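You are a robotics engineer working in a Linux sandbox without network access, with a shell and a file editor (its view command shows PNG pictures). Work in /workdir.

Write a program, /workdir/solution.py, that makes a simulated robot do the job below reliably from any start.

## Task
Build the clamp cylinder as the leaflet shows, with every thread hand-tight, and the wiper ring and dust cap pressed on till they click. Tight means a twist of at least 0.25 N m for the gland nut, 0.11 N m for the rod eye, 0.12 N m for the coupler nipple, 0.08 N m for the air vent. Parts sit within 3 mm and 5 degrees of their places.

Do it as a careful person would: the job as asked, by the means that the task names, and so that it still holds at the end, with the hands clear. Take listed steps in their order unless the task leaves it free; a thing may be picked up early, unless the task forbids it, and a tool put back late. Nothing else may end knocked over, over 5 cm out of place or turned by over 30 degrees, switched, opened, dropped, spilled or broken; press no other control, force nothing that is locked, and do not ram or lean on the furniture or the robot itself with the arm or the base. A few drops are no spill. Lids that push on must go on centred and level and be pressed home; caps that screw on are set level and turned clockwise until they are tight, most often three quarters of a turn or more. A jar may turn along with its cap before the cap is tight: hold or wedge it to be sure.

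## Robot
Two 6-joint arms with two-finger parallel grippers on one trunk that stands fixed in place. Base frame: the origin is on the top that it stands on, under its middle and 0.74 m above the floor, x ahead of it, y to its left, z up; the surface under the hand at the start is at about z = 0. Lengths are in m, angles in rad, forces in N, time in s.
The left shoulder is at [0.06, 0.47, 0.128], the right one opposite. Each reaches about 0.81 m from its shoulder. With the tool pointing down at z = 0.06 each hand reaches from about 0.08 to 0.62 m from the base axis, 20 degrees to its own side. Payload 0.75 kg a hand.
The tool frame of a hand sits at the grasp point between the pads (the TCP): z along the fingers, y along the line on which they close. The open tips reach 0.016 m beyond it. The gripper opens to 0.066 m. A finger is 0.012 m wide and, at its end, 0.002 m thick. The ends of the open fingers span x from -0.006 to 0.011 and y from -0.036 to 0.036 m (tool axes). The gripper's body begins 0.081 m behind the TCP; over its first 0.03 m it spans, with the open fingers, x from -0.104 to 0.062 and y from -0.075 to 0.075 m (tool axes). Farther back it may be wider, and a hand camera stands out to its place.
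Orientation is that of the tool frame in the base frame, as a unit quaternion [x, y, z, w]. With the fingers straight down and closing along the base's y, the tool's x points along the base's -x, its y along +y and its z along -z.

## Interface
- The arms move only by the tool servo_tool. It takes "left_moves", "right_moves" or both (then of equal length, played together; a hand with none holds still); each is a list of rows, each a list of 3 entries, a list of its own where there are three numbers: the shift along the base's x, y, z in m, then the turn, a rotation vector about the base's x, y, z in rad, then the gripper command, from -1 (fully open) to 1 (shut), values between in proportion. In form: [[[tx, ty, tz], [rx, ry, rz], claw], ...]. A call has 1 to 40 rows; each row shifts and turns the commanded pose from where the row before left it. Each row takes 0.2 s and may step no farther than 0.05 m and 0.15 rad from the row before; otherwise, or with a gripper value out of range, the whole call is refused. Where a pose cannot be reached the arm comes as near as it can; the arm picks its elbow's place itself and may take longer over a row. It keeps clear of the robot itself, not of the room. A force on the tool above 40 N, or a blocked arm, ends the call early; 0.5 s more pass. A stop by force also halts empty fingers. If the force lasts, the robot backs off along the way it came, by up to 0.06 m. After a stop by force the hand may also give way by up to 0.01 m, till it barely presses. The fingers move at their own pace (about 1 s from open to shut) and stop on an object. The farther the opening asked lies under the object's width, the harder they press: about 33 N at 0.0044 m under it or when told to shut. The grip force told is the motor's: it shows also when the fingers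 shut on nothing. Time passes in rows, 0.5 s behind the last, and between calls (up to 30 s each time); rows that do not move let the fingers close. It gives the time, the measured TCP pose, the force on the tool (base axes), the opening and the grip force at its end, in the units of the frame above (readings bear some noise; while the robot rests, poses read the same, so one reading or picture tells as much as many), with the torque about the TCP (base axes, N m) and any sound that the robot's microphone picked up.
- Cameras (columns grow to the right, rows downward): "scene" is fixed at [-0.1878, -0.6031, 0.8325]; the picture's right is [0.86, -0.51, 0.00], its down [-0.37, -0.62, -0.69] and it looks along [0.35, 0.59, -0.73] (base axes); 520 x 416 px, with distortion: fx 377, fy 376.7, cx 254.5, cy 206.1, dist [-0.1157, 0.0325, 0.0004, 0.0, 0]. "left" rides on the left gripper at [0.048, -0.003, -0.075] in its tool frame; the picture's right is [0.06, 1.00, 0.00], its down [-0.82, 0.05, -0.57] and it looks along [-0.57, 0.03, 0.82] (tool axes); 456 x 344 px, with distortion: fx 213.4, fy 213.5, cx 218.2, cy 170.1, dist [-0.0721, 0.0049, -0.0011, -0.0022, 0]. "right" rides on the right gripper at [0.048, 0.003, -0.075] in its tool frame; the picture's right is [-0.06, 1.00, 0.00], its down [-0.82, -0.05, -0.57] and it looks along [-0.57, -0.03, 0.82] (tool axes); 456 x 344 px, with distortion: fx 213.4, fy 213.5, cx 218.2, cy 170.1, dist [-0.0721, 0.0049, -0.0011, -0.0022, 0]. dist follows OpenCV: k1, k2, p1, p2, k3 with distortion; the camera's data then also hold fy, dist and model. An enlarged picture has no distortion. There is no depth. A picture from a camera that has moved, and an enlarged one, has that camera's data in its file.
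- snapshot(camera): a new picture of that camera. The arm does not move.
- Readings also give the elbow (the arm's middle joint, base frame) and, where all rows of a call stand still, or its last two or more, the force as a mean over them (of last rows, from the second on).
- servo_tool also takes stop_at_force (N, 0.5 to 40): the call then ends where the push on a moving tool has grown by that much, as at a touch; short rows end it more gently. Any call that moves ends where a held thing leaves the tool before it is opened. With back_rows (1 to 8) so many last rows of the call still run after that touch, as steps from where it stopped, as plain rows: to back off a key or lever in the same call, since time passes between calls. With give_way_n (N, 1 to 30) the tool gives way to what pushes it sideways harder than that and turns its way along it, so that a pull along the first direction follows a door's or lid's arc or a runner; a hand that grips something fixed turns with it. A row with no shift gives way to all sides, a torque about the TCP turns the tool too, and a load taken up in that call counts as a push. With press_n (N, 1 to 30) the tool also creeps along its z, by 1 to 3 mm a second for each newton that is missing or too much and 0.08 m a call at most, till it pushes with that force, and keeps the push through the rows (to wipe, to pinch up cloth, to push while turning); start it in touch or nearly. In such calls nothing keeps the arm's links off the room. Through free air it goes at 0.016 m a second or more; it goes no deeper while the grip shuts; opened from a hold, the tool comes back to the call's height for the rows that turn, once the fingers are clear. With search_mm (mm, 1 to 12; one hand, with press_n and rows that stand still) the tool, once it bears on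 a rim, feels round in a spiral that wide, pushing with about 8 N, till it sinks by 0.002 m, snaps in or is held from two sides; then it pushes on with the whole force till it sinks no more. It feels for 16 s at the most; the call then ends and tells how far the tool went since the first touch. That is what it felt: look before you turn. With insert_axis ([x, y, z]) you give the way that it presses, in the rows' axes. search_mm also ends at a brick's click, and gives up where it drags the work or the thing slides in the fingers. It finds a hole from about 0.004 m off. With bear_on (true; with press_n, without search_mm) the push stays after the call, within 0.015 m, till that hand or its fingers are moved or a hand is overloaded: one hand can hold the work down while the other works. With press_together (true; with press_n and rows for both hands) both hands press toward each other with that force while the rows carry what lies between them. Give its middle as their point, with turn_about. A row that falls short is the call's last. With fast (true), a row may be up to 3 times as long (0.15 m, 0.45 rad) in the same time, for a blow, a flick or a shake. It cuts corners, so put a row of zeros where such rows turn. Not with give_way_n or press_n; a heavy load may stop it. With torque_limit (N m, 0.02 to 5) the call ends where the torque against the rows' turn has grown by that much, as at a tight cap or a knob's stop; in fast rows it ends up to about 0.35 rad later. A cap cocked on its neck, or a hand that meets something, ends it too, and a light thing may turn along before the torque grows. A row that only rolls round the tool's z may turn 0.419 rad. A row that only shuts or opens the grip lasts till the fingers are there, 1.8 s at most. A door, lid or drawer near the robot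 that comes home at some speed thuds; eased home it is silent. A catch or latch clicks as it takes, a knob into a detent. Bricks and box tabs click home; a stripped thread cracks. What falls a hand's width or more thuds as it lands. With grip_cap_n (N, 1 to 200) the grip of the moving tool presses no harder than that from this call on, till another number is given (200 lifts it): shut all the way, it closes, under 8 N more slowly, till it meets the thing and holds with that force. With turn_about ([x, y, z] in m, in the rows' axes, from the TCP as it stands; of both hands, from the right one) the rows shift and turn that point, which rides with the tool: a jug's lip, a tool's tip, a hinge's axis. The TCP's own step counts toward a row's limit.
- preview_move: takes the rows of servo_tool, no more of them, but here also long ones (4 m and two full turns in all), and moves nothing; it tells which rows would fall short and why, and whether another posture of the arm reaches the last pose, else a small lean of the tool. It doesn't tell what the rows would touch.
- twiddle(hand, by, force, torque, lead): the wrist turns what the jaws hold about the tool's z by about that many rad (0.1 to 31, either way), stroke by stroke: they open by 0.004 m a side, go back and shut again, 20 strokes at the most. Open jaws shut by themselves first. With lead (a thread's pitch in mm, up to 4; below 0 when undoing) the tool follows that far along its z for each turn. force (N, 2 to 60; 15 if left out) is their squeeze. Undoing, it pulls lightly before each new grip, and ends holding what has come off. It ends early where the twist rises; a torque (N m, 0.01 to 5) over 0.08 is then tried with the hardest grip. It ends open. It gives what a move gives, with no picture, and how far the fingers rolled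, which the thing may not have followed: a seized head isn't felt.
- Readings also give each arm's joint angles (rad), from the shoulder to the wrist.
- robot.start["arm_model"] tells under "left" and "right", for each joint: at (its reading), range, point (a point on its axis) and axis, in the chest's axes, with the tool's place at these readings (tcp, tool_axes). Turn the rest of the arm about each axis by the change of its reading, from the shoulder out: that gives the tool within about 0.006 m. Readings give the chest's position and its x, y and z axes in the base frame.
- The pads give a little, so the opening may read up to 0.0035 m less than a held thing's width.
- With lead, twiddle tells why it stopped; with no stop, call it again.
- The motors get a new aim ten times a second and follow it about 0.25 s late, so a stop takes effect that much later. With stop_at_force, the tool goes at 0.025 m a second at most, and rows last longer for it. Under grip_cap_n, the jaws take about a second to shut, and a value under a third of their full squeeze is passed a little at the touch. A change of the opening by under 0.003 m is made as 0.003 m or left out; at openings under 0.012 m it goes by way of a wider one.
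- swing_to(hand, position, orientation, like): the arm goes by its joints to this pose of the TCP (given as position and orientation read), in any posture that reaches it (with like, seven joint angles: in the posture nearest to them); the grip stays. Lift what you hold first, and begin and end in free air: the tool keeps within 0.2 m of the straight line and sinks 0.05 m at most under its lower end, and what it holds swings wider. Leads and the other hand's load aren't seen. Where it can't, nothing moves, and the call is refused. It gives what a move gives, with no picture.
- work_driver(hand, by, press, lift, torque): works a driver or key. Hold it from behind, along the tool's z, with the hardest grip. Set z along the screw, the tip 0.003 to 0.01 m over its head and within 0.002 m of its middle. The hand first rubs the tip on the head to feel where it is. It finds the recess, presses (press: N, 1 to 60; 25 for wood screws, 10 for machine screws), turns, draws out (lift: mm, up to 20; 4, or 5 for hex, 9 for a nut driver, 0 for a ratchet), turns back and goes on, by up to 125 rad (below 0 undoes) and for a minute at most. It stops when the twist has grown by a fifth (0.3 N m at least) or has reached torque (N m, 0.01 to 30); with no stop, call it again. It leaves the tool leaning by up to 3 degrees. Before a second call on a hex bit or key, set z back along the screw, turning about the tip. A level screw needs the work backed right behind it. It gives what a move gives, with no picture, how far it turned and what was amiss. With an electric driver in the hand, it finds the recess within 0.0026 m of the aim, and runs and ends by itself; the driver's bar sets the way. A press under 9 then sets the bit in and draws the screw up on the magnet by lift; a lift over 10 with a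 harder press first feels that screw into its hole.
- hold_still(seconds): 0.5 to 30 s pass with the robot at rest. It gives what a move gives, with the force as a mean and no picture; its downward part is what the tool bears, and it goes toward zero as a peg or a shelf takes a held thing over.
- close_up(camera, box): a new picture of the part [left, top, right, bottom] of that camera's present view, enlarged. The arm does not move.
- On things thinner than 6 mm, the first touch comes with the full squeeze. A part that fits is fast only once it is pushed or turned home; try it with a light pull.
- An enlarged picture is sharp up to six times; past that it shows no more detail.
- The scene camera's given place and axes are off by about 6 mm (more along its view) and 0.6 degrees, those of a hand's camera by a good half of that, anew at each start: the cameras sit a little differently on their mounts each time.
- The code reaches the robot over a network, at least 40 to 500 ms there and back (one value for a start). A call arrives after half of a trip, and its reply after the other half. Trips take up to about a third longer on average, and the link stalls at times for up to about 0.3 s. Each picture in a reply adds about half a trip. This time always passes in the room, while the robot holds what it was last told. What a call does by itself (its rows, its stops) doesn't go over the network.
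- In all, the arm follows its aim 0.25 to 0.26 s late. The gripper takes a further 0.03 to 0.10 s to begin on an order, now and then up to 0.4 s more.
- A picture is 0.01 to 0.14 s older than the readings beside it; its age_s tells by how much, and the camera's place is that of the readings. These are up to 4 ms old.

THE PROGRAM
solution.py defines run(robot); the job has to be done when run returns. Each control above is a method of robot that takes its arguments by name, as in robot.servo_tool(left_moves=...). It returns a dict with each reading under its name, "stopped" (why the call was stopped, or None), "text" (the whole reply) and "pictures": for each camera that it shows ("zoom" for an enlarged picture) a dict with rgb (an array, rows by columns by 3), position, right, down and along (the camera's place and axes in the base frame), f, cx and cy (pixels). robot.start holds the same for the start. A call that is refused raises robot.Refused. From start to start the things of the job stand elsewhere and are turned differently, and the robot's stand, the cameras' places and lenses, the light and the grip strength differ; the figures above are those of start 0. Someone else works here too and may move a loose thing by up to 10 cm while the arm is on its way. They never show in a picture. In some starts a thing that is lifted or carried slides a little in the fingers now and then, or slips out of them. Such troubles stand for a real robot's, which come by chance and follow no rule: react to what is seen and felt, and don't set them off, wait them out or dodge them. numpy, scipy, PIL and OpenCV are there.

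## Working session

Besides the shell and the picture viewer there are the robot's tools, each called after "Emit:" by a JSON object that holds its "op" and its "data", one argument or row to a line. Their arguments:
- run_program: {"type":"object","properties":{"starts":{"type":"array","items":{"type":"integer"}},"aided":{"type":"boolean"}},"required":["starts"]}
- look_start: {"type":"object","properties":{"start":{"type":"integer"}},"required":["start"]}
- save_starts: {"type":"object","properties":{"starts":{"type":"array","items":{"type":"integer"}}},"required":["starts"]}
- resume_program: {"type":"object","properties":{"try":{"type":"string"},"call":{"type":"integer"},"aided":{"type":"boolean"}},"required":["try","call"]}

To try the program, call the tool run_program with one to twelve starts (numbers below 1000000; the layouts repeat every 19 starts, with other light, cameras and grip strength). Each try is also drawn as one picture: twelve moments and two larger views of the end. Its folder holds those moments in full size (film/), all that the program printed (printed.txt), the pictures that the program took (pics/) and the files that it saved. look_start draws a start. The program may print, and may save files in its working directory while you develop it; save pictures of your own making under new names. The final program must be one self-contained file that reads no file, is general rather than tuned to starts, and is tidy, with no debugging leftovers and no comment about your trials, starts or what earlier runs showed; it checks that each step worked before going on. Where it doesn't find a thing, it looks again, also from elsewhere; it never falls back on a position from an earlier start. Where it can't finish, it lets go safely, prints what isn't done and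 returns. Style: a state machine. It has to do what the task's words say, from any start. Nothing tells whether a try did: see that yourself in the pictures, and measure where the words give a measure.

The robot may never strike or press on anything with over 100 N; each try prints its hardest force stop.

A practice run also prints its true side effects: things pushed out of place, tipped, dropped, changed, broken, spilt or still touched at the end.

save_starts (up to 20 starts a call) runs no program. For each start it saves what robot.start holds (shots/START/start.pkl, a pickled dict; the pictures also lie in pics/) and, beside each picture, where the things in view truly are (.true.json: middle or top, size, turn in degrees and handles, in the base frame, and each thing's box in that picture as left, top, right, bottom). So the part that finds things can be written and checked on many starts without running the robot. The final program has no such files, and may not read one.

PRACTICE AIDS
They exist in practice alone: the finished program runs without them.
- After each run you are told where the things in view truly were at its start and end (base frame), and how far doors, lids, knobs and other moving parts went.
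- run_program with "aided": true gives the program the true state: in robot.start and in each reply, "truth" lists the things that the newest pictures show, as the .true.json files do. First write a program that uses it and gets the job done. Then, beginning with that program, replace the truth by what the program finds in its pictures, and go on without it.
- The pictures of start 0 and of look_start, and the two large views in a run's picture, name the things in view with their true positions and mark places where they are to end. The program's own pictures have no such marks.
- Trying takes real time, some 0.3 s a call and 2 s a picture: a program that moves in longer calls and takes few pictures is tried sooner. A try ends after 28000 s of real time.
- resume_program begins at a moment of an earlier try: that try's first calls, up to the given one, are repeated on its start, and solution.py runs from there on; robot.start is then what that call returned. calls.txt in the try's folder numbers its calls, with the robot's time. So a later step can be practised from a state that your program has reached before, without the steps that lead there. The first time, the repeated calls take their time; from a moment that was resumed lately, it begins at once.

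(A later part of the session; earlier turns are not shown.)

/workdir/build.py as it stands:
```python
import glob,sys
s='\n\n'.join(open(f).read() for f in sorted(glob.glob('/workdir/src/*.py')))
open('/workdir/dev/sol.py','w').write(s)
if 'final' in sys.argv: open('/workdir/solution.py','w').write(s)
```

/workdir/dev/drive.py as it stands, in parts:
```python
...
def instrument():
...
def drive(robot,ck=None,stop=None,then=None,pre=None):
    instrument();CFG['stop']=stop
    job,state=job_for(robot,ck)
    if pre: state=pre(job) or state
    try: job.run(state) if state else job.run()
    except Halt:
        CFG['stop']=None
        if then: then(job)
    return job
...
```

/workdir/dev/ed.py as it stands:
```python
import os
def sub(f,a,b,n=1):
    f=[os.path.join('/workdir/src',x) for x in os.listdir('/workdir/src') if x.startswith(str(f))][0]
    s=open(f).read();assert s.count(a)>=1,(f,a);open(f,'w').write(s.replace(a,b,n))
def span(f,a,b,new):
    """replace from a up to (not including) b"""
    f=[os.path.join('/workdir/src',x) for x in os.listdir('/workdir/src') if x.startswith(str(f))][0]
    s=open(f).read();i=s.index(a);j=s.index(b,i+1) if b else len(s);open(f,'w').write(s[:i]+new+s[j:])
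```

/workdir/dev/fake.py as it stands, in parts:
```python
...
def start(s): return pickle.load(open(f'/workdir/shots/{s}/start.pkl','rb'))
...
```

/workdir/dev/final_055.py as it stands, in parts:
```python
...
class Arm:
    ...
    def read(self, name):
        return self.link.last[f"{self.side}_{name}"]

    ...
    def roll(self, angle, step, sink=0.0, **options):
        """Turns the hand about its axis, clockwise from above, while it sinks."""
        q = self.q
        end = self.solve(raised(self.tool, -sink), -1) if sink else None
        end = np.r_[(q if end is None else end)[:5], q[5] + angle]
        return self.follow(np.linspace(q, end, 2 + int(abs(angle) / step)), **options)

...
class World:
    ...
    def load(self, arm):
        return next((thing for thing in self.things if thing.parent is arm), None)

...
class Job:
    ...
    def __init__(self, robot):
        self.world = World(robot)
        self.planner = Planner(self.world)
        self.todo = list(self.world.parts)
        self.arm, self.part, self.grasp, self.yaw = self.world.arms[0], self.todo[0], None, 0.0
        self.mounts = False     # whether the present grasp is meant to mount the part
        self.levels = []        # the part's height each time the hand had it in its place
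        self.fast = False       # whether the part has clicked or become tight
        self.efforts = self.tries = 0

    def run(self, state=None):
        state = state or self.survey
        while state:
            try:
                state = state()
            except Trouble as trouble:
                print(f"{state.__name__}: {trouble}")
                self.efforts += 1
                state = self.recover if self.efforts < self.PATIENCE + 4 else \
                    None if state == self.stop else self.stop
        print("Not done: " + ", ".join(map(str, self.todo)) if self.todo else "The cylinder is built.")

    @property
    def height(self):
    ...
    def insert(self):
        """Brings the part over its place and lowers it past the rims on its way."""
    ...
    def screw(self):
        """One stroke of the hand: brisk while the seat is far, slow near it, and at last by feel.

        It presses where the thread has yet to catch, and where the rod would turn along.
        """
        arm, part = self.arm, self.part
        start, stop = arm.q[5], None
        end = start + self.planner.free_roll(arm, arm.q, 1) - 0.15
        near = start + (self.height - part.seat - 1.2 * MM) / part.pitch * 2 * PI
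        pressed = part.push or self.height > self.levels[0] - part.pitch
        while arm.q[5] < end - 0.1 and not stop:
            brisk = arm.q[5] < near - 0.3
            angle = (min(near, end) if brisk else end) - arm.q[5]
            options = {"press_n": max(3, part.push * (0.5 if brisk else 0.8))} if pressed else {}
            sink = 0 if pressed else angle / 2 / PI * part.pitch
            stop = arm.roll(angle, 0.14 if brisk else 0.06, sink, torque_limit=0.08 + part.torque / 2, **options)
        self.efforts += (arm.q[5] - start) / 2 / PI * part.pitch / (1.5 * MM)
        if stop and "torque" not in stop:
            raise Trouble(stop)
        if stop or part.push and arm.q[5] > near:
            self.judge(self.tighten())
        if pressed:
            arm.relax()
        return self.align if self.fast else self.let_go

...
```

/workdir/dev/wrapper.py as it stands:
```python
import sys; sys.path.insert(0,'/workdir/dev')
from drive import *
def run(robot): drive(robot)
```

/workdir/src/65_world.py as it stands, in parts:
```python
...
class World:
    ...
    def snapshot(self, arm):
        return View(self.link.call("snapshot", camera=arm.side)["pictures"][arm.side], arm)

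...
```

Emit:
{"op": "resume_program", "data": {
  "try": "055_start100",
  "call": 484,
  "aided": true
}}

```text
start 100: the program ran to its end; ended at 739 s after 2 calls; force stops 0; side effects: none; picture: runs/056_start100/film.png
truly, at the start (base frame, m): cylinder body middle [0.011, 0.162, 0.056], turned 91.0 degrees; piston rod middle [0.141, -0.067, 0.08], turned 33.0 degrees; stop tube middle [0.246, 0.298, 0.015], turned 112.0 degrees; return spring middle [0.114, 0.132, 0.027], turned -107.0 degrees; guide bush middle [0.259, 0.187, 0.011], turned 72.0 degrees; rod seal middle [0.191, 0.067, 0.004], turned 56.0 degrees; coupler nipple middle [0.267, -0.365, 0.011], turned 154.0 degrees; air vent middle [0.207, -0.365, 0.009], turned -77.0 degrees; dust cap middle [0.206, -0.08, 0.011], turned -141.0 degrees; gland nut middle [0.304, -0.148, 0.02], turned 95.0 degrees; wiper ring middle [0.015, -0.226, 0.006], turned 162.0 degrees; rod eye middle [0.221, -0.225, 0.011], turned 90.0 degrees; leaflet middle [0.479, 0.089, 0.133], turned -97.0 degrees; fitting holder middle [0.1, -0.225, 0.01], turned -90.0 degrees
truly, at the end (base frame, m): cylinder body middle [0.01, 0.167, 0.056], turned 90.0 degrees; piston rod middle [0.141, -0.067, 0.08], turned 33.0 degrees; stop tube middle [0.246, 0.298, 0.015], turned 112.0 degrees; guide bush middle [0.259, 0.187, 0.011], turned 72.0 degrees; rod seal middle [0.191, 0.067, 0.004], turned 56.0 degrees; coupler nipple middle [0.01, 0.23, 0.063], turned 0.0 degrees; air vent middle [0.01, 0.096, 0.095], turned 14.0 degrees; dust cap middle [0.206, -0.08, 0.011], turned -141.0 degrees; gland nut middle [0.304, -0.148, 0.02], turned 95.0 degrees; wiper ring middle [0.015, -0.226, 0.006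], turned 162.0 degrees; rod eye middle [0.221, -0.225, 0.011], turned 90.0 degrees; fitting holder middle [0.1, -0.225, 0.01], turned -90.0 degrees
ent', 'centre': [0.01, 0.096, 0.095], 'size': [0.02, 0.017, 0.03], 'yaw': 14.0, 'tilt': 0, 'foot_top_z': [0.08, 0.11]}, {'name': 'dust cap', 'centre': [0.206, -0.08, 0.011], 'size': [0.023, 0.023, 0.022], 'yaw': -141.0, 'tilt': 0, 'foot_top_z': [0.0, 0.023]}, {'name': 'gland nut', 'centre': [0.304, -0.148, 0.02], 'size': [0.058, 0.058, 0.039], 'yaw': 95.0, 'tilt': 0, 'foot_top_z': [0.0, 0.039]}, {'name': 'wiper ring', 'centre': [0.015, -0.226, 0.006], 'size': [0.035, 0.035, 0.012], 'yaw': 162.0, 'tilt': 0, 'foot_top_z': [0.0, 0.012]}, {'name': 'rod eye', 'centre': [0.221, -0.225, 0.011], 'size': [0.034, 0.024, 0.052], 'yaw': 90.0, 'tilt': 97, 'foot_top_z': [-0.004, 0.026]}, {'name': 'fitting holder', 'centre': [0.1, -0.225, 0.01], 'size': [0.11, 0.052, 0.02], 'yaw': -90.0, 'tilt': 0, 'foot_top_z': [0.0, 0.02]}]
[{'name': 'cylinder body', 'centre': [0.01, 0.167, 0.056], 'size': [0.167, 0.076, 0.112], 'yaw': 90.0, 'tilt': 0, 'foot_top_z': [0.0, 0.112]}, {'name': 'piston rod', 'centre': [0.141, -0.067, 0.08], 'size': [0.039, 0.039, 0.159], 'yaw': 33.0, 'tilt': 0, 'foot_top_z': [0.0, 0.159]}, {'name': 'stop tube', 'centre': [0.246, 0.298, 0.015], 'size': [0.026, 0.026, 0.03], 'yaw': 112.0, 'tilt': 0, 'foot_top_z': [0.0, 0.03]}, {'name': 'guide bush', 'centre': [0.259, 0.187, 0.011], 'size': [0.046, 0.046, 0.022], 'yaw': 72.0, 'tilt': 0, 'foot_top_z': [0.0, 0.022]}, {'name': 'rod seal', 'centre': [0.191, 0.067, 0.004], 'size': [0.03, 0.03, 0.008], 'yaw': 56.0, 'tilt': 0, 'foot_top_z': [0.0, 0.008]}, {'name': 'coupler nipple', 'centre': [0.01, 0.23, 0.063], 'size': [0.025, 0.022, 0.04], 'yaw': 0.0, 'tilt': 0, 'foot_top_z': [0.043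, 0.083]}, {'name': 'air vent', 'centre': [0.01, 0.096, 0.095], 'size': [0.02, 0.017, 0.03], 'yaw': 14.0, 'tilt': 0, 'foot_top_z': [0.08, 0.11]}, {'name': 'dust cap', 'centre': [0.206, -0.08, 0.011], 'size': [0.023, 0.023, 0.022], 'yaw': -141.0, 'tilt': 0, 'foot_top_z': [0.0, 0.023]}, {'name': 'gland nut', 'centre': [0.304, -0.148, 0.02], 'size': [0.058, 0.058, 0.039], 'yaw': 95.0, 'tilt': 0, 'foot_top_z': [0.0, 0.039]}, {'name': 'wiper ring', 'centre': [0.015, -0.226, 0.006], 'size': [0.035, 0.035, 0.012], 'yaw': 162.0, 'tilt': 0, 'foot_top_z': [0.0, 0.012]}, {'name': 'rod eye', 'centre': [0.221, -0.225, 0.011], 'size': [0.034, 0.024, 0.052], 'yaw': 90.0, 'tilt': 97, 'foot_top_z': [-0.004, 0.026]}, {'name': 'fitting holder', 'centre': [0.1, -0.225, 0.01], 'size': [0.11, 0.052, 0.02], 'yaw': -90.0, 'tilt': 0, 'foot_top_z': [0.0, 0.02]}]
```

```bash
cd /workdir; sed -n 484,510p runs/055_start100/calls.txt | tr '\n' ';'; cat dev/harness.py | head -60; grep -h -B8 -A8 "snap" runs/051_start62/dbg.txt | cut -c1-200 | head -40; cat > solution.py <<'E'
def run(robot):
    print(robot.start['text'][:1200])
    print([(t['name'],t['centre'],t['foot_top_z'],t['tilt']) for t in robot.snapshot(camera='scene')['truth'] if t['name'] in('dust cap','coupler nipple')])
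E
```

```text
484 738.2 s close_up;485 747.3 s servo_tool;486 747.4 s close_up;487 749.5 s servo_tool;488 750.4 s servo_tool;489 751.6 s servo_tool;490 753.6 s servo_tool;491 755.0 s servo_tool;492 755.1 s close_up;493 760.6 s servo_tool;494 760.7 s close_up;495 760.9 s close_up;496 763.1 s servo_tool;497 764.3 s servo_tool;498 765.5 s servo_tool;499 767.2 s servo_tool;500 769.0 s servo_tool;501 770.8 s servo_tool;502 772.4 s servo_tool;503 773.6 s servo_tool;504 775.6 s servo_tool;505 775.7 s close_up;506 776.6 s close_up;507 782.0 s servo_tool;508 782.1 s close_up;509 784.9 s servo_tool;510 785.8 s servo_tool;"""dev only: logs calls and pictures"""
import pickle,numpy as np,cv2,time
np.set_printoptions(precision=4,suppress=True,linewidth=200)
class Logged:
    def __init__(s,robot):
        s._r=robot;s.start=robot.start;s.Refused=robot.Refused;s.f=open('log.pkl','wb');s.n=0;s.put('start',{},robot.start)
    def put(s,name,a,r):
        r=dict(r)
        if r.get('pictures'):
            r['pictures']={k:dict(p,rgb=cv2.imencode('.png',np.asarray(p['rgb']))[1]) for k,p in r['pictures'].items()}
        pickle.dump((s.n,name,a,r),s.f);s.f.flush()
    def __getattr__(s,name):
        def f(**a):
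            r=getattr(s._r,name)(**a);s.n+=1;s.put(name,a,r);return r
        return f
def load(d):
    f=open(d+'/log.pkl','rb');out=[]
    while 1:
        try: e=pickle.load(f)
        except EOFError: return out
        for p in (e[3].get('pictures') or {}).values(): p['rgb']=cv2.imdecode(p['rgb'],1)
        out.append(e)
def spy_match(sol):
    m0=sol.match
    def m(view,thing,guesses,*a):
        f=m0(view,thing,guesses,*a)
        if view.f>220: print('   zoom',view.arm.link.robot.n,thing.name,'-' if f is None else f'q{f.quality:.2f} e{f.score:.2f} n{f.count} {sol.carry(f.pose,thing.centre).round(3)}')
        return f
    sol.match=m
def save(w,name,extra=None):
    r=w.link.robot;w.link.robot=None;pickle.dump((r.n,w,extra),open(f'ck_{name}_{r.n}.pkl','wb'));w.link.robot=r
def restore(robot,path):
    import glob
    n,w,extra=pickle.load(open(glob.glob('/workdir/runs/'+path+'*.pkl')[0],'rb'));w.link.robot=Logged(robot);w.link.robot.n=n;w.link.last.update(robot.start);return w
_log=None
def log(*a):
    global _log
    if _log is None: _log=open('dbg.txt','a')
    print(*a,file=_log,flush=True)
def _nm(sh):
    import sol
    for k,v in sol.SHAPES.items():
        if len(v)==len(sh) and all(abs(a.centre-b.centre).max()<2e-3 and abs(a.radius-b.radius)<2e-3 for a,b in zip(v,sh)): return k
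def mm(x): return (np.asarray(x)*1e3).round(1)
def shot(view,bodies,name,others=(),sc=1):
    with open('fits.pkl','ab') as f: pickle.dump(dict(name=name,jpg=cv2.imencode('.jpg',view.rgb,[1,97])[1],f=view.f,middle=view.middle,tool=view.tool,cam=view.pose,gap=view.gap,table=view.arm.table_colour,pose=bodies[0][1],others=[(_nm(sh),P) for sh,P in others]),f)
    im=cv2.resize(view.rgb[:,:,::-1].copy(),None,fx=sc,fy=sc)
    for sh,P in bodies:
        for u in view.outline(sh,P,others)[1]: cv2.circle(im,tuple(np.round(((u+.5)*sc-.5)*16).astype(int)),16,(0,255,0),-1,cv2.LINE_AA,4)
    cv2.putText(im,name,(4,14),0,.5,(255,255,0),1);cv2.imwrite(f'v_{name.replace(" ","_")}.png',im)
def spy(sol,draw=True):
    m0=sol.match
    def m(view,thing,guesses,reach,spread,others,*a,**k):
        guesses=list(guesses);f=m0(view,thing,guesses,reach,spread,others,*a,**k)
        if view.f>220:
            n=view.arm.link.robot.n
            log('   zoom',n,thing.name,'-' if f is None else f'q{f.quality:.2f} e{f.score:.2f} n{f.count} {mm(sol.carry(f.pose,thing.centre))}',mm(sol.difference(f.pose,guesses[0])) if f and len(guesses)==1 else '')
            if draw and len(guesses)==1: shot(view,[(thing.shape,f.pose if f else guesses[0])],f'{n:04d} {thing.name}',others)
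        return f
    sol.match=m
   624 t1060 servo l 1  [ 15.1 224.5 108.9] F -1 -4 -0 Tz -0.04 roll -0.089 gap 21.8 25   
     settled True [-1.1 -0.2 -0.3  0.8  1.9 -2.9] -> [-0.5 -0.3  0.5 -3.1  0.4 -3.4] in 2
   625 t1062 servo l 3  [ 15.3 223.8 100.2] F -1 -1 2 Tz -0.04 roll -0.087 gap 21.8 24   
     lower to 79.0 True [-1.1  0.3 79.8]
   626 t1063 servo l 3  [ 15.6 224.6  91. ] F -2 -1 2 Tz -0.09 roll -0.087 gap 21.8 25   
     lower to 70.0 True [-0.4 -0.1 70.6]
== fasten dust cap call 626 t1063 [ 14.8 229.7  70.6] tilt 0.1
== press dust cap call 626 t1063 [ 14.8 229.7  70.6] tilt 0.1
   627 t1065 servo l 6 {'press_n': 10} [ 15.2 224.3  84.9] F -1 -1 10 Tz -0.02 roll -0.087 gap 21.8 25  heard: snap 
   628 t1066 servo l 8 {'stop_at_force': 1} [ 15.2 224.3  84.9] F 0 2 1 Tz 0.02 roll -0.087 gap 21.8 25 stopped in row 3 (left hand): the force on the tool changed by as much as was asked; the command
== let_go dust cap call 628 t1066 [ 14.4 229.3  64.4] tilt 0.3
   629 t1068 servo l 2  [ 15.4 224.7  84.9] F 1 2 0 Tz -0.01 roll -0.087 gap 30.8 0   
   630 t1070 servo l 7  [ 16.  226.3 118.5] F -1 1 -4 Tz 0.01 roll -0.087 gap 30.8 0   
== check dust cap call 630 t1070 [ 14.7 230.1  64.4] tilt 0.3
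   zoom 631 cylinder body q0.73 e0.76 n264 [ 12.3 167.1  56.5] [ 0.1 -0.5 -0.  -1.  -4.7 -1.5]
   632 MOUNTED dust cap True e [0.85] n [176] [73.6  0.2 64.3] axis [  -1.7    6.3 1000. ] change [-0.4  0.2 -0.2 -7.4 -7.4 -0.1]
== choose piston rod call 632 t1070 [139.8 -68.6   0. ] tilt 0.0
--
     lower to 154.0 True [ -0.5   0.4 154.8]
   930 t1607 servo l 4  [ 13.9 152.  159.6] F 0 -1 1 Tz -0.05 roll 0.131 gap 33.4 25   
   931 t1608 servo l 2  [ 14.  152.1 153.7] F -0 -2 4 Tz -0.02 roll 0.131 gap 33.4 25   
     lower to 135.0 True [ -0.3   0.2 135.2]
== fasten wiper ring call 931 t1608 [ 12.  156.2 135.2] tilt 0.4
== press wiper ring call 931 t1608 [ 12.  156.2 135.2] tilt 0.4
   932 t1610 servo l 6 {'press_n': 10} [ 13.8 151.4 150.6] F -1 2 11 Tz -0.05 roll 0.131 gap 33.4 25   
   933 t1612 servo l 6 {'press_n': 15} [ 13.8 151.1 150.4] F 1 1 18 Tz -0.03 roll 0.133 gap 33.4 26   
   934 t1614 servo l 6 {'press_n': 20} [ 13.4 151.4 149.1] F -0 2 23 Tz -0.06 roll 0.133 gap 33.4 25  heard: snap 
   935 t1617 servo l 8 {'stop_at_force': 1} [ 13.3 151.4 149. ] F 0 1 8 Tz -0.06 roll 0.133 gap 33.4 25   
== let_go wiper ring call 935 t1617 [ 11.3 155.3 130.4] tilt 0.8
   936 t1618 servo l 2  [ 12.9 152.3 146.7] F -2 -2 4 Tz 0.03 roll 0.133 gap 43.0 0   
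   937 t1620 servo l 7  [ 14.1 153.7 178. ] F 0 0 -3 Tz -0.04 roll 0.133 gap 43.4 0   
== check wiper ring call 937 t1620 [ 12.2 156.6 130.4] tilt 0.8
   zoom 938 cylinder body q0.99 e0.74 n103 [ 12.4 167.7  57. ] [ 0.  -0.2  0.4  1.3 -4.1 -0.7]
   939 MOUNTED wiper ring True e [0.71] n [146] [ -0.9   0.5 130.8] axis [  -3.8   -1.8 1000. ] change [ -0.9   0.5   0.4  -1.8 -17.8   0.6]
== choose rod eye call 939 t1620 [ 194.1 -224.7   14.1] tilt 97.0
```

Emit:
{"op": "resume_program", "data": {
  "try": "055_start100",
  "call": 501,
  "aided": true
}}

```text
start 100: the program ran to its end; ended at 771 s after 1 calls; force stops 0; side effects: hc dust is still touched; picture: runs/057_start100/film.png
truly, at the start (base frame, m): cylinder body middle [0.011, 0.162, 0.056], turned 91.0 degrees; piston rod middle [0.141, -0.067, 0.08], turned 33.0 degrees; stop tube middle [0.246, 0.298, 0.015], turned 112.0 degrees; return spring middle [0.114, 0.132, 0.027], turned -107.0 degrees; guide bush middle [0.259, 0.187, 0.011], turned 72.0 degrees; rod seal middle [0.191, 0.067, 0.004], turned 56.0 degrees; coupler nipple middle [0.267, -0.365, 0.011], turned 154.0 degrees; air vent middle [0.207, -0.365, 0.009], turned -77.0 degrees; dust cap middle [0.206, -0.08, 0.011], turned -141.0 degrees; gland nut middle [0.304, -0.148, 0.02], turned 95.0 degrees; wiper ring middle [0.015, -0.226, 0.006], turned 162.0 degrees; rod eye middle [0.221, -0.225, 0.011], turned 90.0 degrees; leaflet middle [0.479, 0.089, 0.133], turned -97.0 degrees; fitting holder middle [0.1, -0.225, 0.01], turned -90.0 degrees
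truly, at the end (base frame, m): cylinder body middle [0.01, 0.167, 0.056], turned 90.0 degrees; piston rod middle [0.141, -0.067, 0.08], turned 33.0 degrees; stop tube middle [0.246, 0.298, 0.015], turned 112.0 degrees; return spring middle [0.114, 0.132, 0.027], turned -107.0 degrees; guide bush middle [0.259, 0.187, 0.011], turned 72.0 degrees; rod seal middle [0.191, 0.067, 0.004], turned 56.0 degrees; coupler nipple middle [0.01, 0.23, 0.063], turned 0.0 degrees; air vent middle [0.01, 0.096, 0.095], turned 14.0 degrees; dust cap middle [0.01, 0.229, 0.077], turned 153.0 degrees; gland nut middle [0.304, -0.148, 0.02], turned 95.0 degrees; wiper ring middle [0.015, -0.226, 0.006], turned 162.0 degrees; rod eye middle [0.221, -0.225, 0.011], turned 90.0 degrees; fitting holder middle [0.1, -0.225, 0.01], turned -90.0 degrees
time: 770.8
left_position: [0.0096, 0.2236, 0.0844]
left_orientation: [0.802, 0.598, 0.002, 0.014]
left_ft_force: [2.0, 4.8, 20.5]
left_mean force: [1.69, 3.56, 19.53]
left_ft_torque: [0.29, -0.05, 0.05]
left_finger_gap: 0.0215
left_grip_force: 28.8
left_joint angles: [1.791, -0.232, 0.0, 2.327, -0.028, 1.037, -0.056]
left_elbow: [0.062, 0.4809, 0.4342]
right_position: [0.3115, -0.4701, 0.3165]
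right_orientation: [-0.003, 1.0, 0.002, 0.001]
right_ft_force: [-0.3, -1.0, -0.4]
right_mean force: [0.2, -0.11, 0.49]
right_ft_torque: [0.04, 0.01, 0.04]
right_finger_gap: 0.041
right_grip_force: 0.0
right_joint angles: [-0.003, -0.318, 0.0, 1.602, 0.003, 1.855, -0.01]
right_elbow: [0.0231, -0.4699, 0.432]
left joints allow a turn about the tool's z of: [2.967, -2.967]
chest position: [-0.0001, -0.0001, 0.1279]
chest axes: [[1.0, 0.0, 0.0], [0.0, 1.0, 0.0001], [0.0, -0.0001, 1.0]]
[('coupler nipple', [0.01, 0.23, 0.063], [0.043, 0.083], 0), ('dust cap', [0.01, 0.229, 0.077], [0.066, 0.089], 0)]
```

```bash
cd /workdir; cat > solution.py <<'E'
def run(robot):
    def show(n,r):
        t=[(t['centre'],t['foot_top_z'],t['tilt']) for t in robot.snapshot(camera='scene')['truth'] if t['name']=='dust cap']
        print(n,r.get('heard'),r['left_position'],r['left_ft_force'],r['left_finger_gap'],(r.get('stopped') or '')[:30],t)
    show('start',robot.start)
    z=[[0,0,0],[0,0,0],1]
    for f in (10,15,20): show(f,robot.servo_tool(left_moves=[z]*6,press_n=f))
    show('relax',robot.servo_tool(left_moves=[[[0,0,.001],[0,0,0],1]]*8,stop_at_force=1))
    c=1-2*31/66
    show('open',robot.servo_tool(left_moves=[[[0,0,0],[0,0,0],c]]*2))
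    show('lift',robot.servo_tool(left_moves=[[[0,0,.005],[0,0,0],c]]*7))
    show('wait',robot.hold_still(seconds=20))
E
```

```text
(no output)
```

Emit:
{"op": "resume_program", "data": {
  "try": "055_start100",
  "call": 498,
  "aided": true
}}

```text
start 100: the program ran to its end; ended at 797 s after 15 calls; force stops 0; side effects: none; picture: runs/058_start100/film.png
truly, at the start (base frame, m): cylinder body middle [0.011, 0.162, 0.056], turned 91.0 degrees; piston rod middle [0.141, -0.067, 0.08], turned 33.0 degrees; stop tube middle [0.246, 0.298, 0.015], turned 112.0 degrees; return spring middle [0.114, 0.132, 0.027], turned -107.0 degrees; guide bush middle [0.259, 0.187, 0.011], turned 72.0 degrees; rod seal middle [0.191, 0.067, 0.004], turned 56.0 degrees; coupler nipple middle [0.267, -0.365, 0.011], turned 154.0 degrees; air vent middle [0.207, -0.365, 0.009], turned -77.0 degrees; dust cap middle [0.206, -0.08, 0.011], turned -141.0 degrees; gland nut middle [0.304, -0.148, 0.02], turned 95.0 degrees; wiper ring middle [0.015, -0.226, 0.006], turned 162.0 degrees; rod eye middle [0.221, -0.225, 0.011], turned 90.0 degrees; leaflet middle [0.479, 0.089, 0.133], turned -97.0 degrees; fitting holder middle [0.1, -0.225, 0.01], turned -90.0 degrees
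truly, at the end (base frame, m): cylinder body middle [0.01, 0.167, 0.056], turned 90.0 degrees; piston rod middle [0.141, -0.067, 0.08], turned 33.0 degrees; stop tube middle [0.246, 0.298, 0.015], turned 112.0 degrees; guide bush middle [0.259, 0.187, 0.011], turned 72.0 degrees; rod seal middle [0.191, 0.067, 0.004], turned 56.0 degrees; coupler nipple middle [0.01, 0.23, 0.063], turned 0.0 degrees; air vent middle [0.01, 0.096, 0.095], turned 14.0 degrees; dust cap middle [0.01, 0.229, 0.078], turned 153.0 degrees; gland nut middle [0.304, -0.148, 0.02], turned 95.0 degrees; wiper ring middle [0.015, -0.226, 0.006], turned 162.0 degrees; rod eye middle [0.221, -0.225, 0.011], turned 90.0 degrees; fitting holder middle [0.1, -0.225, 0.01], turned -90.0 degrees
start None [0.0098, 0.2254, 0.0926] [0.2, -0.9, 2.8] 0.0219  [([0.01, 0.23, 0.081], [0.07, 0.092], 0)]
10 None [0.0097, 0.2248, 0.0878] [1.3, -0.6, 10.6] 0.0217  [([0.01, 0.229, 0.077], [0.066, 0.089], 1)]
15 None [0.0097, 0.2246, 0.0873] [1.9, 2.6, 17.3] 0.0217  [([0.01, 0.229, 0.077], [0.066, 0.089], 0)]
20 None [0.0096, 0.2238, 0.0844] [1.9, 3.6, 21.4] 0.0215  [([0.01, 0.229, 0.077], [0.066, 0.089], 0)]
relax None [0.0096, 0.2238, 0.0845] [0.2, 0.0, 3.1] 0.0215 stopped in row 4 (left hand):  [([0.01, 0.229, 0.078], [0.066, 0.089], 0)]
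open snap [0.0098, 0.2243, 0.0845] [0.8, 1.3, -0.7] 0.0315  [([0.01, 0.229, 0.078], [0.066, 0.089], 0)]
lift None [0.0103, 0.2259, 0.1131] [-0.8, -0.1, -4.3] 0.0315  [([0.01, 0.229, 0.078], [0.066, 0.089], 0)]
wait None [0.0103, 0.2259, 0.1133] [0.0, 0.1, -3.5] 0.0315  [([0.01, 0.229, 0.078], [0.066, 0.089], 0)]
```

```bash
cd /workdir; cat > solution.py <<'E'
def run(robot):
    def show(n,r):
        t=[(t['centre'],t['foot_top_z'],t['tilt']) for t in robot.snapshot(camera='scene')['truth'] if t['name']=='dust cap']
        print(n,r.get('heard'),r['left_position'],r['left_ft_force'],r['left_finger_gap'],(r.get('stopped') or '')[:30],t)
    z=[[0,0,0],[0,0,0],1];O=[0,0,0]
    for f in (10,15,20): show(f,robot.servo_tool(left_moves=[z]*6,press_n=f))
    show('relax',robot.servo_tool(left_moves=[[[0,0,.001],O,1]]*8,stop_at_force=1))
    c=1-2*31/66
    show('open',robot.servo_tool(left_moves=[[O,O,c]]*2))
    show('shut',robot.servo_tool(left_moves=[z]*2))
    for k in range(6): show('pull',robot.servo_tool(left_moves=[[[0,0,.002],O,1]]*2))
    show('open',robot.servo_tool(left_moves=[[[0,0,-.008],O,1]]*2+[[O,O,c]]*4))
    show('lift',robot.servo_tool(left_moves=[[[0,0,.005],O,c]]*5))
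    t=1-2*11.5/66
    show('tips',robot.servo_tool(left_moves=[[O,O,t]]*2))
    for f in (10,10,15,20,25,30): show(f,robot.servo_tool(left_moves=[[O,O,t]]*6,press_n=f))
    show('lift',robot.servo_tool(left_moves=[[[0,0,.008],O,t]]*8))
E
```

```text
(no output)
```

Emit:
{"op": "resume_program", "data": {
  "try": "055_start100",
  "call": 498,
  "aided": true
}}

```text
start 100: the program ran to its end; ended at 802 s after 44 calls; force stops 0; side effects: none; picture: runs/059_start100/film.png
truly, at the start (base frame, m): cylinder body middle [0.011, 0.162, 0.056], turned 91.0 degrees; piston rod middle [0.141, -0.067, 0.08], turned 33.0 degrees; stop tube middle [0.246, 0.298, 0.015], turned 112.0 degrees; return spring middle [0.114, 0.132, 0.027], turned -107.0 degrees; guide bush middle [0.259, 0.187, 0.011], turned 72.0 degrees; rod seal middle [0.191, 0.067, 0.004], turned 56.0 degrees; coupler nipple middle [0.267, -0.365, 0.011], turned 154.0 degrees; air vent middle [0.207, -0.365, 0.009], turned -77.0 degrees; dust cap middle [0.206, -0.08, 0.011], turned -141.0 degrees; gland nut middle [0.304, -0.148, 0.02], turned 95.0 degrees; wiper ring middle [0.015, -0.226, 0.006], turned 162.0 degrees; rod eye middle [0.221, -0.225, 0.011], turned 90.0 degrees; leaflet middle [0.479, 0.089, 0.133], turned -97.0 degrees; fitting holder middle [0.1, -0.225, 0.01], turned -90.0 degrees
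truly, at the end (base frame, m): cylinder body middle [0.01, 0.172, 0.056], turned 90.0 degrees; piston rod middle [0.141, -0.067, 0.08], turned 33.0 degrees; stop tube middle [0.246, 0.298, 0.015], turned 112.0 degrees; return spring middle [0.114, 0.132, 0.027], turned -107.0 degrees; guide bush middle [0.259, 0.187, 0.011], turned 72.0 degrees; rod seal middle [0.191, 0.067, 0.004], turned 56.0 degrees; coupler nipple middle [0.011, 0.235, 0.063], turned -1.0 degrees; air vent middle [0.01, 0.101, 0.095], turned 14.0 degrees; dust cap middle [0.011, 0.234, 0.078], turned 150.0 degrees; gland nut middle [0.304, -0.148, 0.02], turned 95.0 degrees; wiper ring middle [0.015, -0.226, 0.006], turned 162.0 degrees; rod eye middle [0.221, -0.225, 0.011], turned 90.0 degrees; fitting holder middle [0.1, -0.225, 0.01], turned -90.0 degrees
10 None [0.0097, 0.2248, 0.0876] [1.3, -0.5, 10.6] 0.0217  [([0.01, 0.229, 0.077], [0.066, 0.089], 1)]
15 None [0.0097, 0.2246, 0.0873] [1.9, 2.7, 18.3] 0.0217  [([0.01, 0.229, 0.077], [0.066, 0.089], 0)]
20 None [0.0096, 0.2238, 0.0843] [1.9, 3.6, 21.4] 0.0215  [([0.01, 0.229, 0.077], [0.066, 0.089], 0)]
relax None [0.0096, 0.2238, 0.0844] [0.2, -0.1, 3.0] 0.0215 stopped in row 5 (left hand):  [([0.01, 0.229, 0.078], [0.066, 0.089], 0)]
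open snap [0.0098, 0.2243, 0.0844] [0.8, 1.3, -0.7] 0.0315  [([0.01, 0.229, 0.078], [0.066, 0.089], 0)]
shut None [0.0098, 0.2245, 0.0843] [0.7, 3.4, 0.5] 0.0215  [([0.01, 0.229, 0.078], [0.066, 0.089], 0)]
pull None [0.0102, 0.2253, 0.0845] [-0.5, -0.3, -9.3] 0.0215  [([0.01, 0.23, 0.078], [0.066, 0.089], 0)]
pull None [0.0109, 0.2267, 0.0847] [-0.1, -3.3, -14.7] 0.0215  [([0.011, 0.232, 0.078], [0.066, 0.089], 0)]
pull None [0.0116, 0.2298, 0.0845] [0.0, -0.6, -17.6] 0.0215  [([0.011, 0.235, 0.078], [0.066, 0.089], 0)]
pull None [0.0116, 0.231, 0.0867] [-0.1, -2.0, -20.2] 0.0215  [([0.012, 0.236, 0.08], [0.068, 0.091], 1)]
pull None [0.0116, 0.2307, 0.0894] [-0.6, -3.4, -19.8] 0.0215  [([0.012, 0.236, 0.082], [0.071, 0.094], 2)]
pull None [0.0116, 0.2309, 0.0936] [-1.2, -2.6, -20.6] 0.0215  [([0.011, 0.236, 0.086], [0.074, 0.098], 3)]
open None [0.0101, 0.2227, 0.0927] [0.0, -1.8, -0.1] 0.0315  [([0.011, 0.235, 0.078], [0.066, 0.089], 0)]
lift None [0.0106, 0.2258, 0.112] [0.0, 1.3, -3.5] 0.0315  [([0.011, 0.235, 0.078], [0.066, 0.089], 0)]
tips None [0.01, 0.2258, 0.1125] [-0.4, 0.2, -3.6] 0.0116  [([0.011, 0.235, 0.078], [0.066, 0.089], 0)]
10 None [0.0091, 0.2205, 0.1032] [-0.2, 7.0, 27.6] 0.0116  [([0.011, 0.234, 0.078], [0.066, 0.089], 1)]
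10 None [0.0091, 0.2206, 0.1033] [-0.8, 2.4, 11.6] 0.0116  [([0.011, 0.234, 0.078], [0.066, 0.089], 0)]
15 None [0.0091, 0.2205, 0.1032] [0.7, 3.6, 16.9] 0.0116  [([0.011, 0.234, 0.078], [0.066, 0.089], 0)]
20 None [0.0091, 0.2204, 0.1032] [0.6, 6.0, 23.0] 0.0116  [([0.011, 0.234, 0.078], [0.066, 0.089], 0)]
25 None [0.0091, 0.2202, 0.1032] [0.2, 8.7, 28.5] 0.0116  [([0.011, 0.234, 0.078], [0.066, 0.089], 1)]
30 None [0.009, 0.2201, 0.1032] [1.1, 10.2, 32.3] 0.0116  [([0.011, 0.234, 0.078], [0.066, 0.089], 1)]
lift None [0.0096, 0.224, 0.1493] [-0.8, 0.3, -3.6] 0.0116  [([0.011, 0.234, 0.078], [0.066, 0.089], 0)]
```

```bash
cd /workdir
python3 - <<'E'
import sys; sys.path.insert(0,'dev')
from ed import *
sub(80,'''        self.efforts = self.tries = 0

    def run(self, state=None):
        state = state or self.survey
        while state:
            try:
                state = state()
            except Trouble as trouble:
                print(f"{state.__name__}: {trouble}")
                self.efforts += 1
                state = self.recover if self.efforts < self.PATIENCE + 4 else \\
                    None if state == self.stop else self.stop
''','''        self.efforts = self.tries = 0
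        self.state = self.survey

    def run(self):
        while self.state:
            try:
                self.state = self.state()
            except Trouble as trouble:
                print(f"{self.state.__name__}: {trouble}")
                self.efforts += 1
                if self.efforts < self.PATIENCE + 4:
                    self.state = self.recover
                else:
                    self.state = None if self.state == self.stop else self.stop
''')
sub(80,'''            stop = arm.roll(angle, 0.14 if brisk else 0.06, sink, torque_limit=0.08 + part.torque / 2, **options)
''','''            options["torque_limit"] = 0.08 + part.torque / 2
            stop = arm.roll(angle, 0.14 if brisk else 0.06, sink, **options)
''')
s=open('dev/drive.py').read()
s=s.replace("    try: job.run(state) if state else job.run()\n","    if state: job.state=state\n    try: job.run()\n")
open('dev/drive.py','w').write(s)
E
python3 build.py; cp dev/wrapper.py solution.py; cd dev; python3 - <<'E'
import drive,sol,pickle,glob
drive.instrument()
n,job,nm=pickle.load(open(sorted(glob.glob('/workdir/runs/053_start92/ck_*'))[3],'rb'))
job.state=job.choose; j=pickle.loads(pickle.dumps(job)); print(j.state.__name__)
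E
```

```text
choose
```

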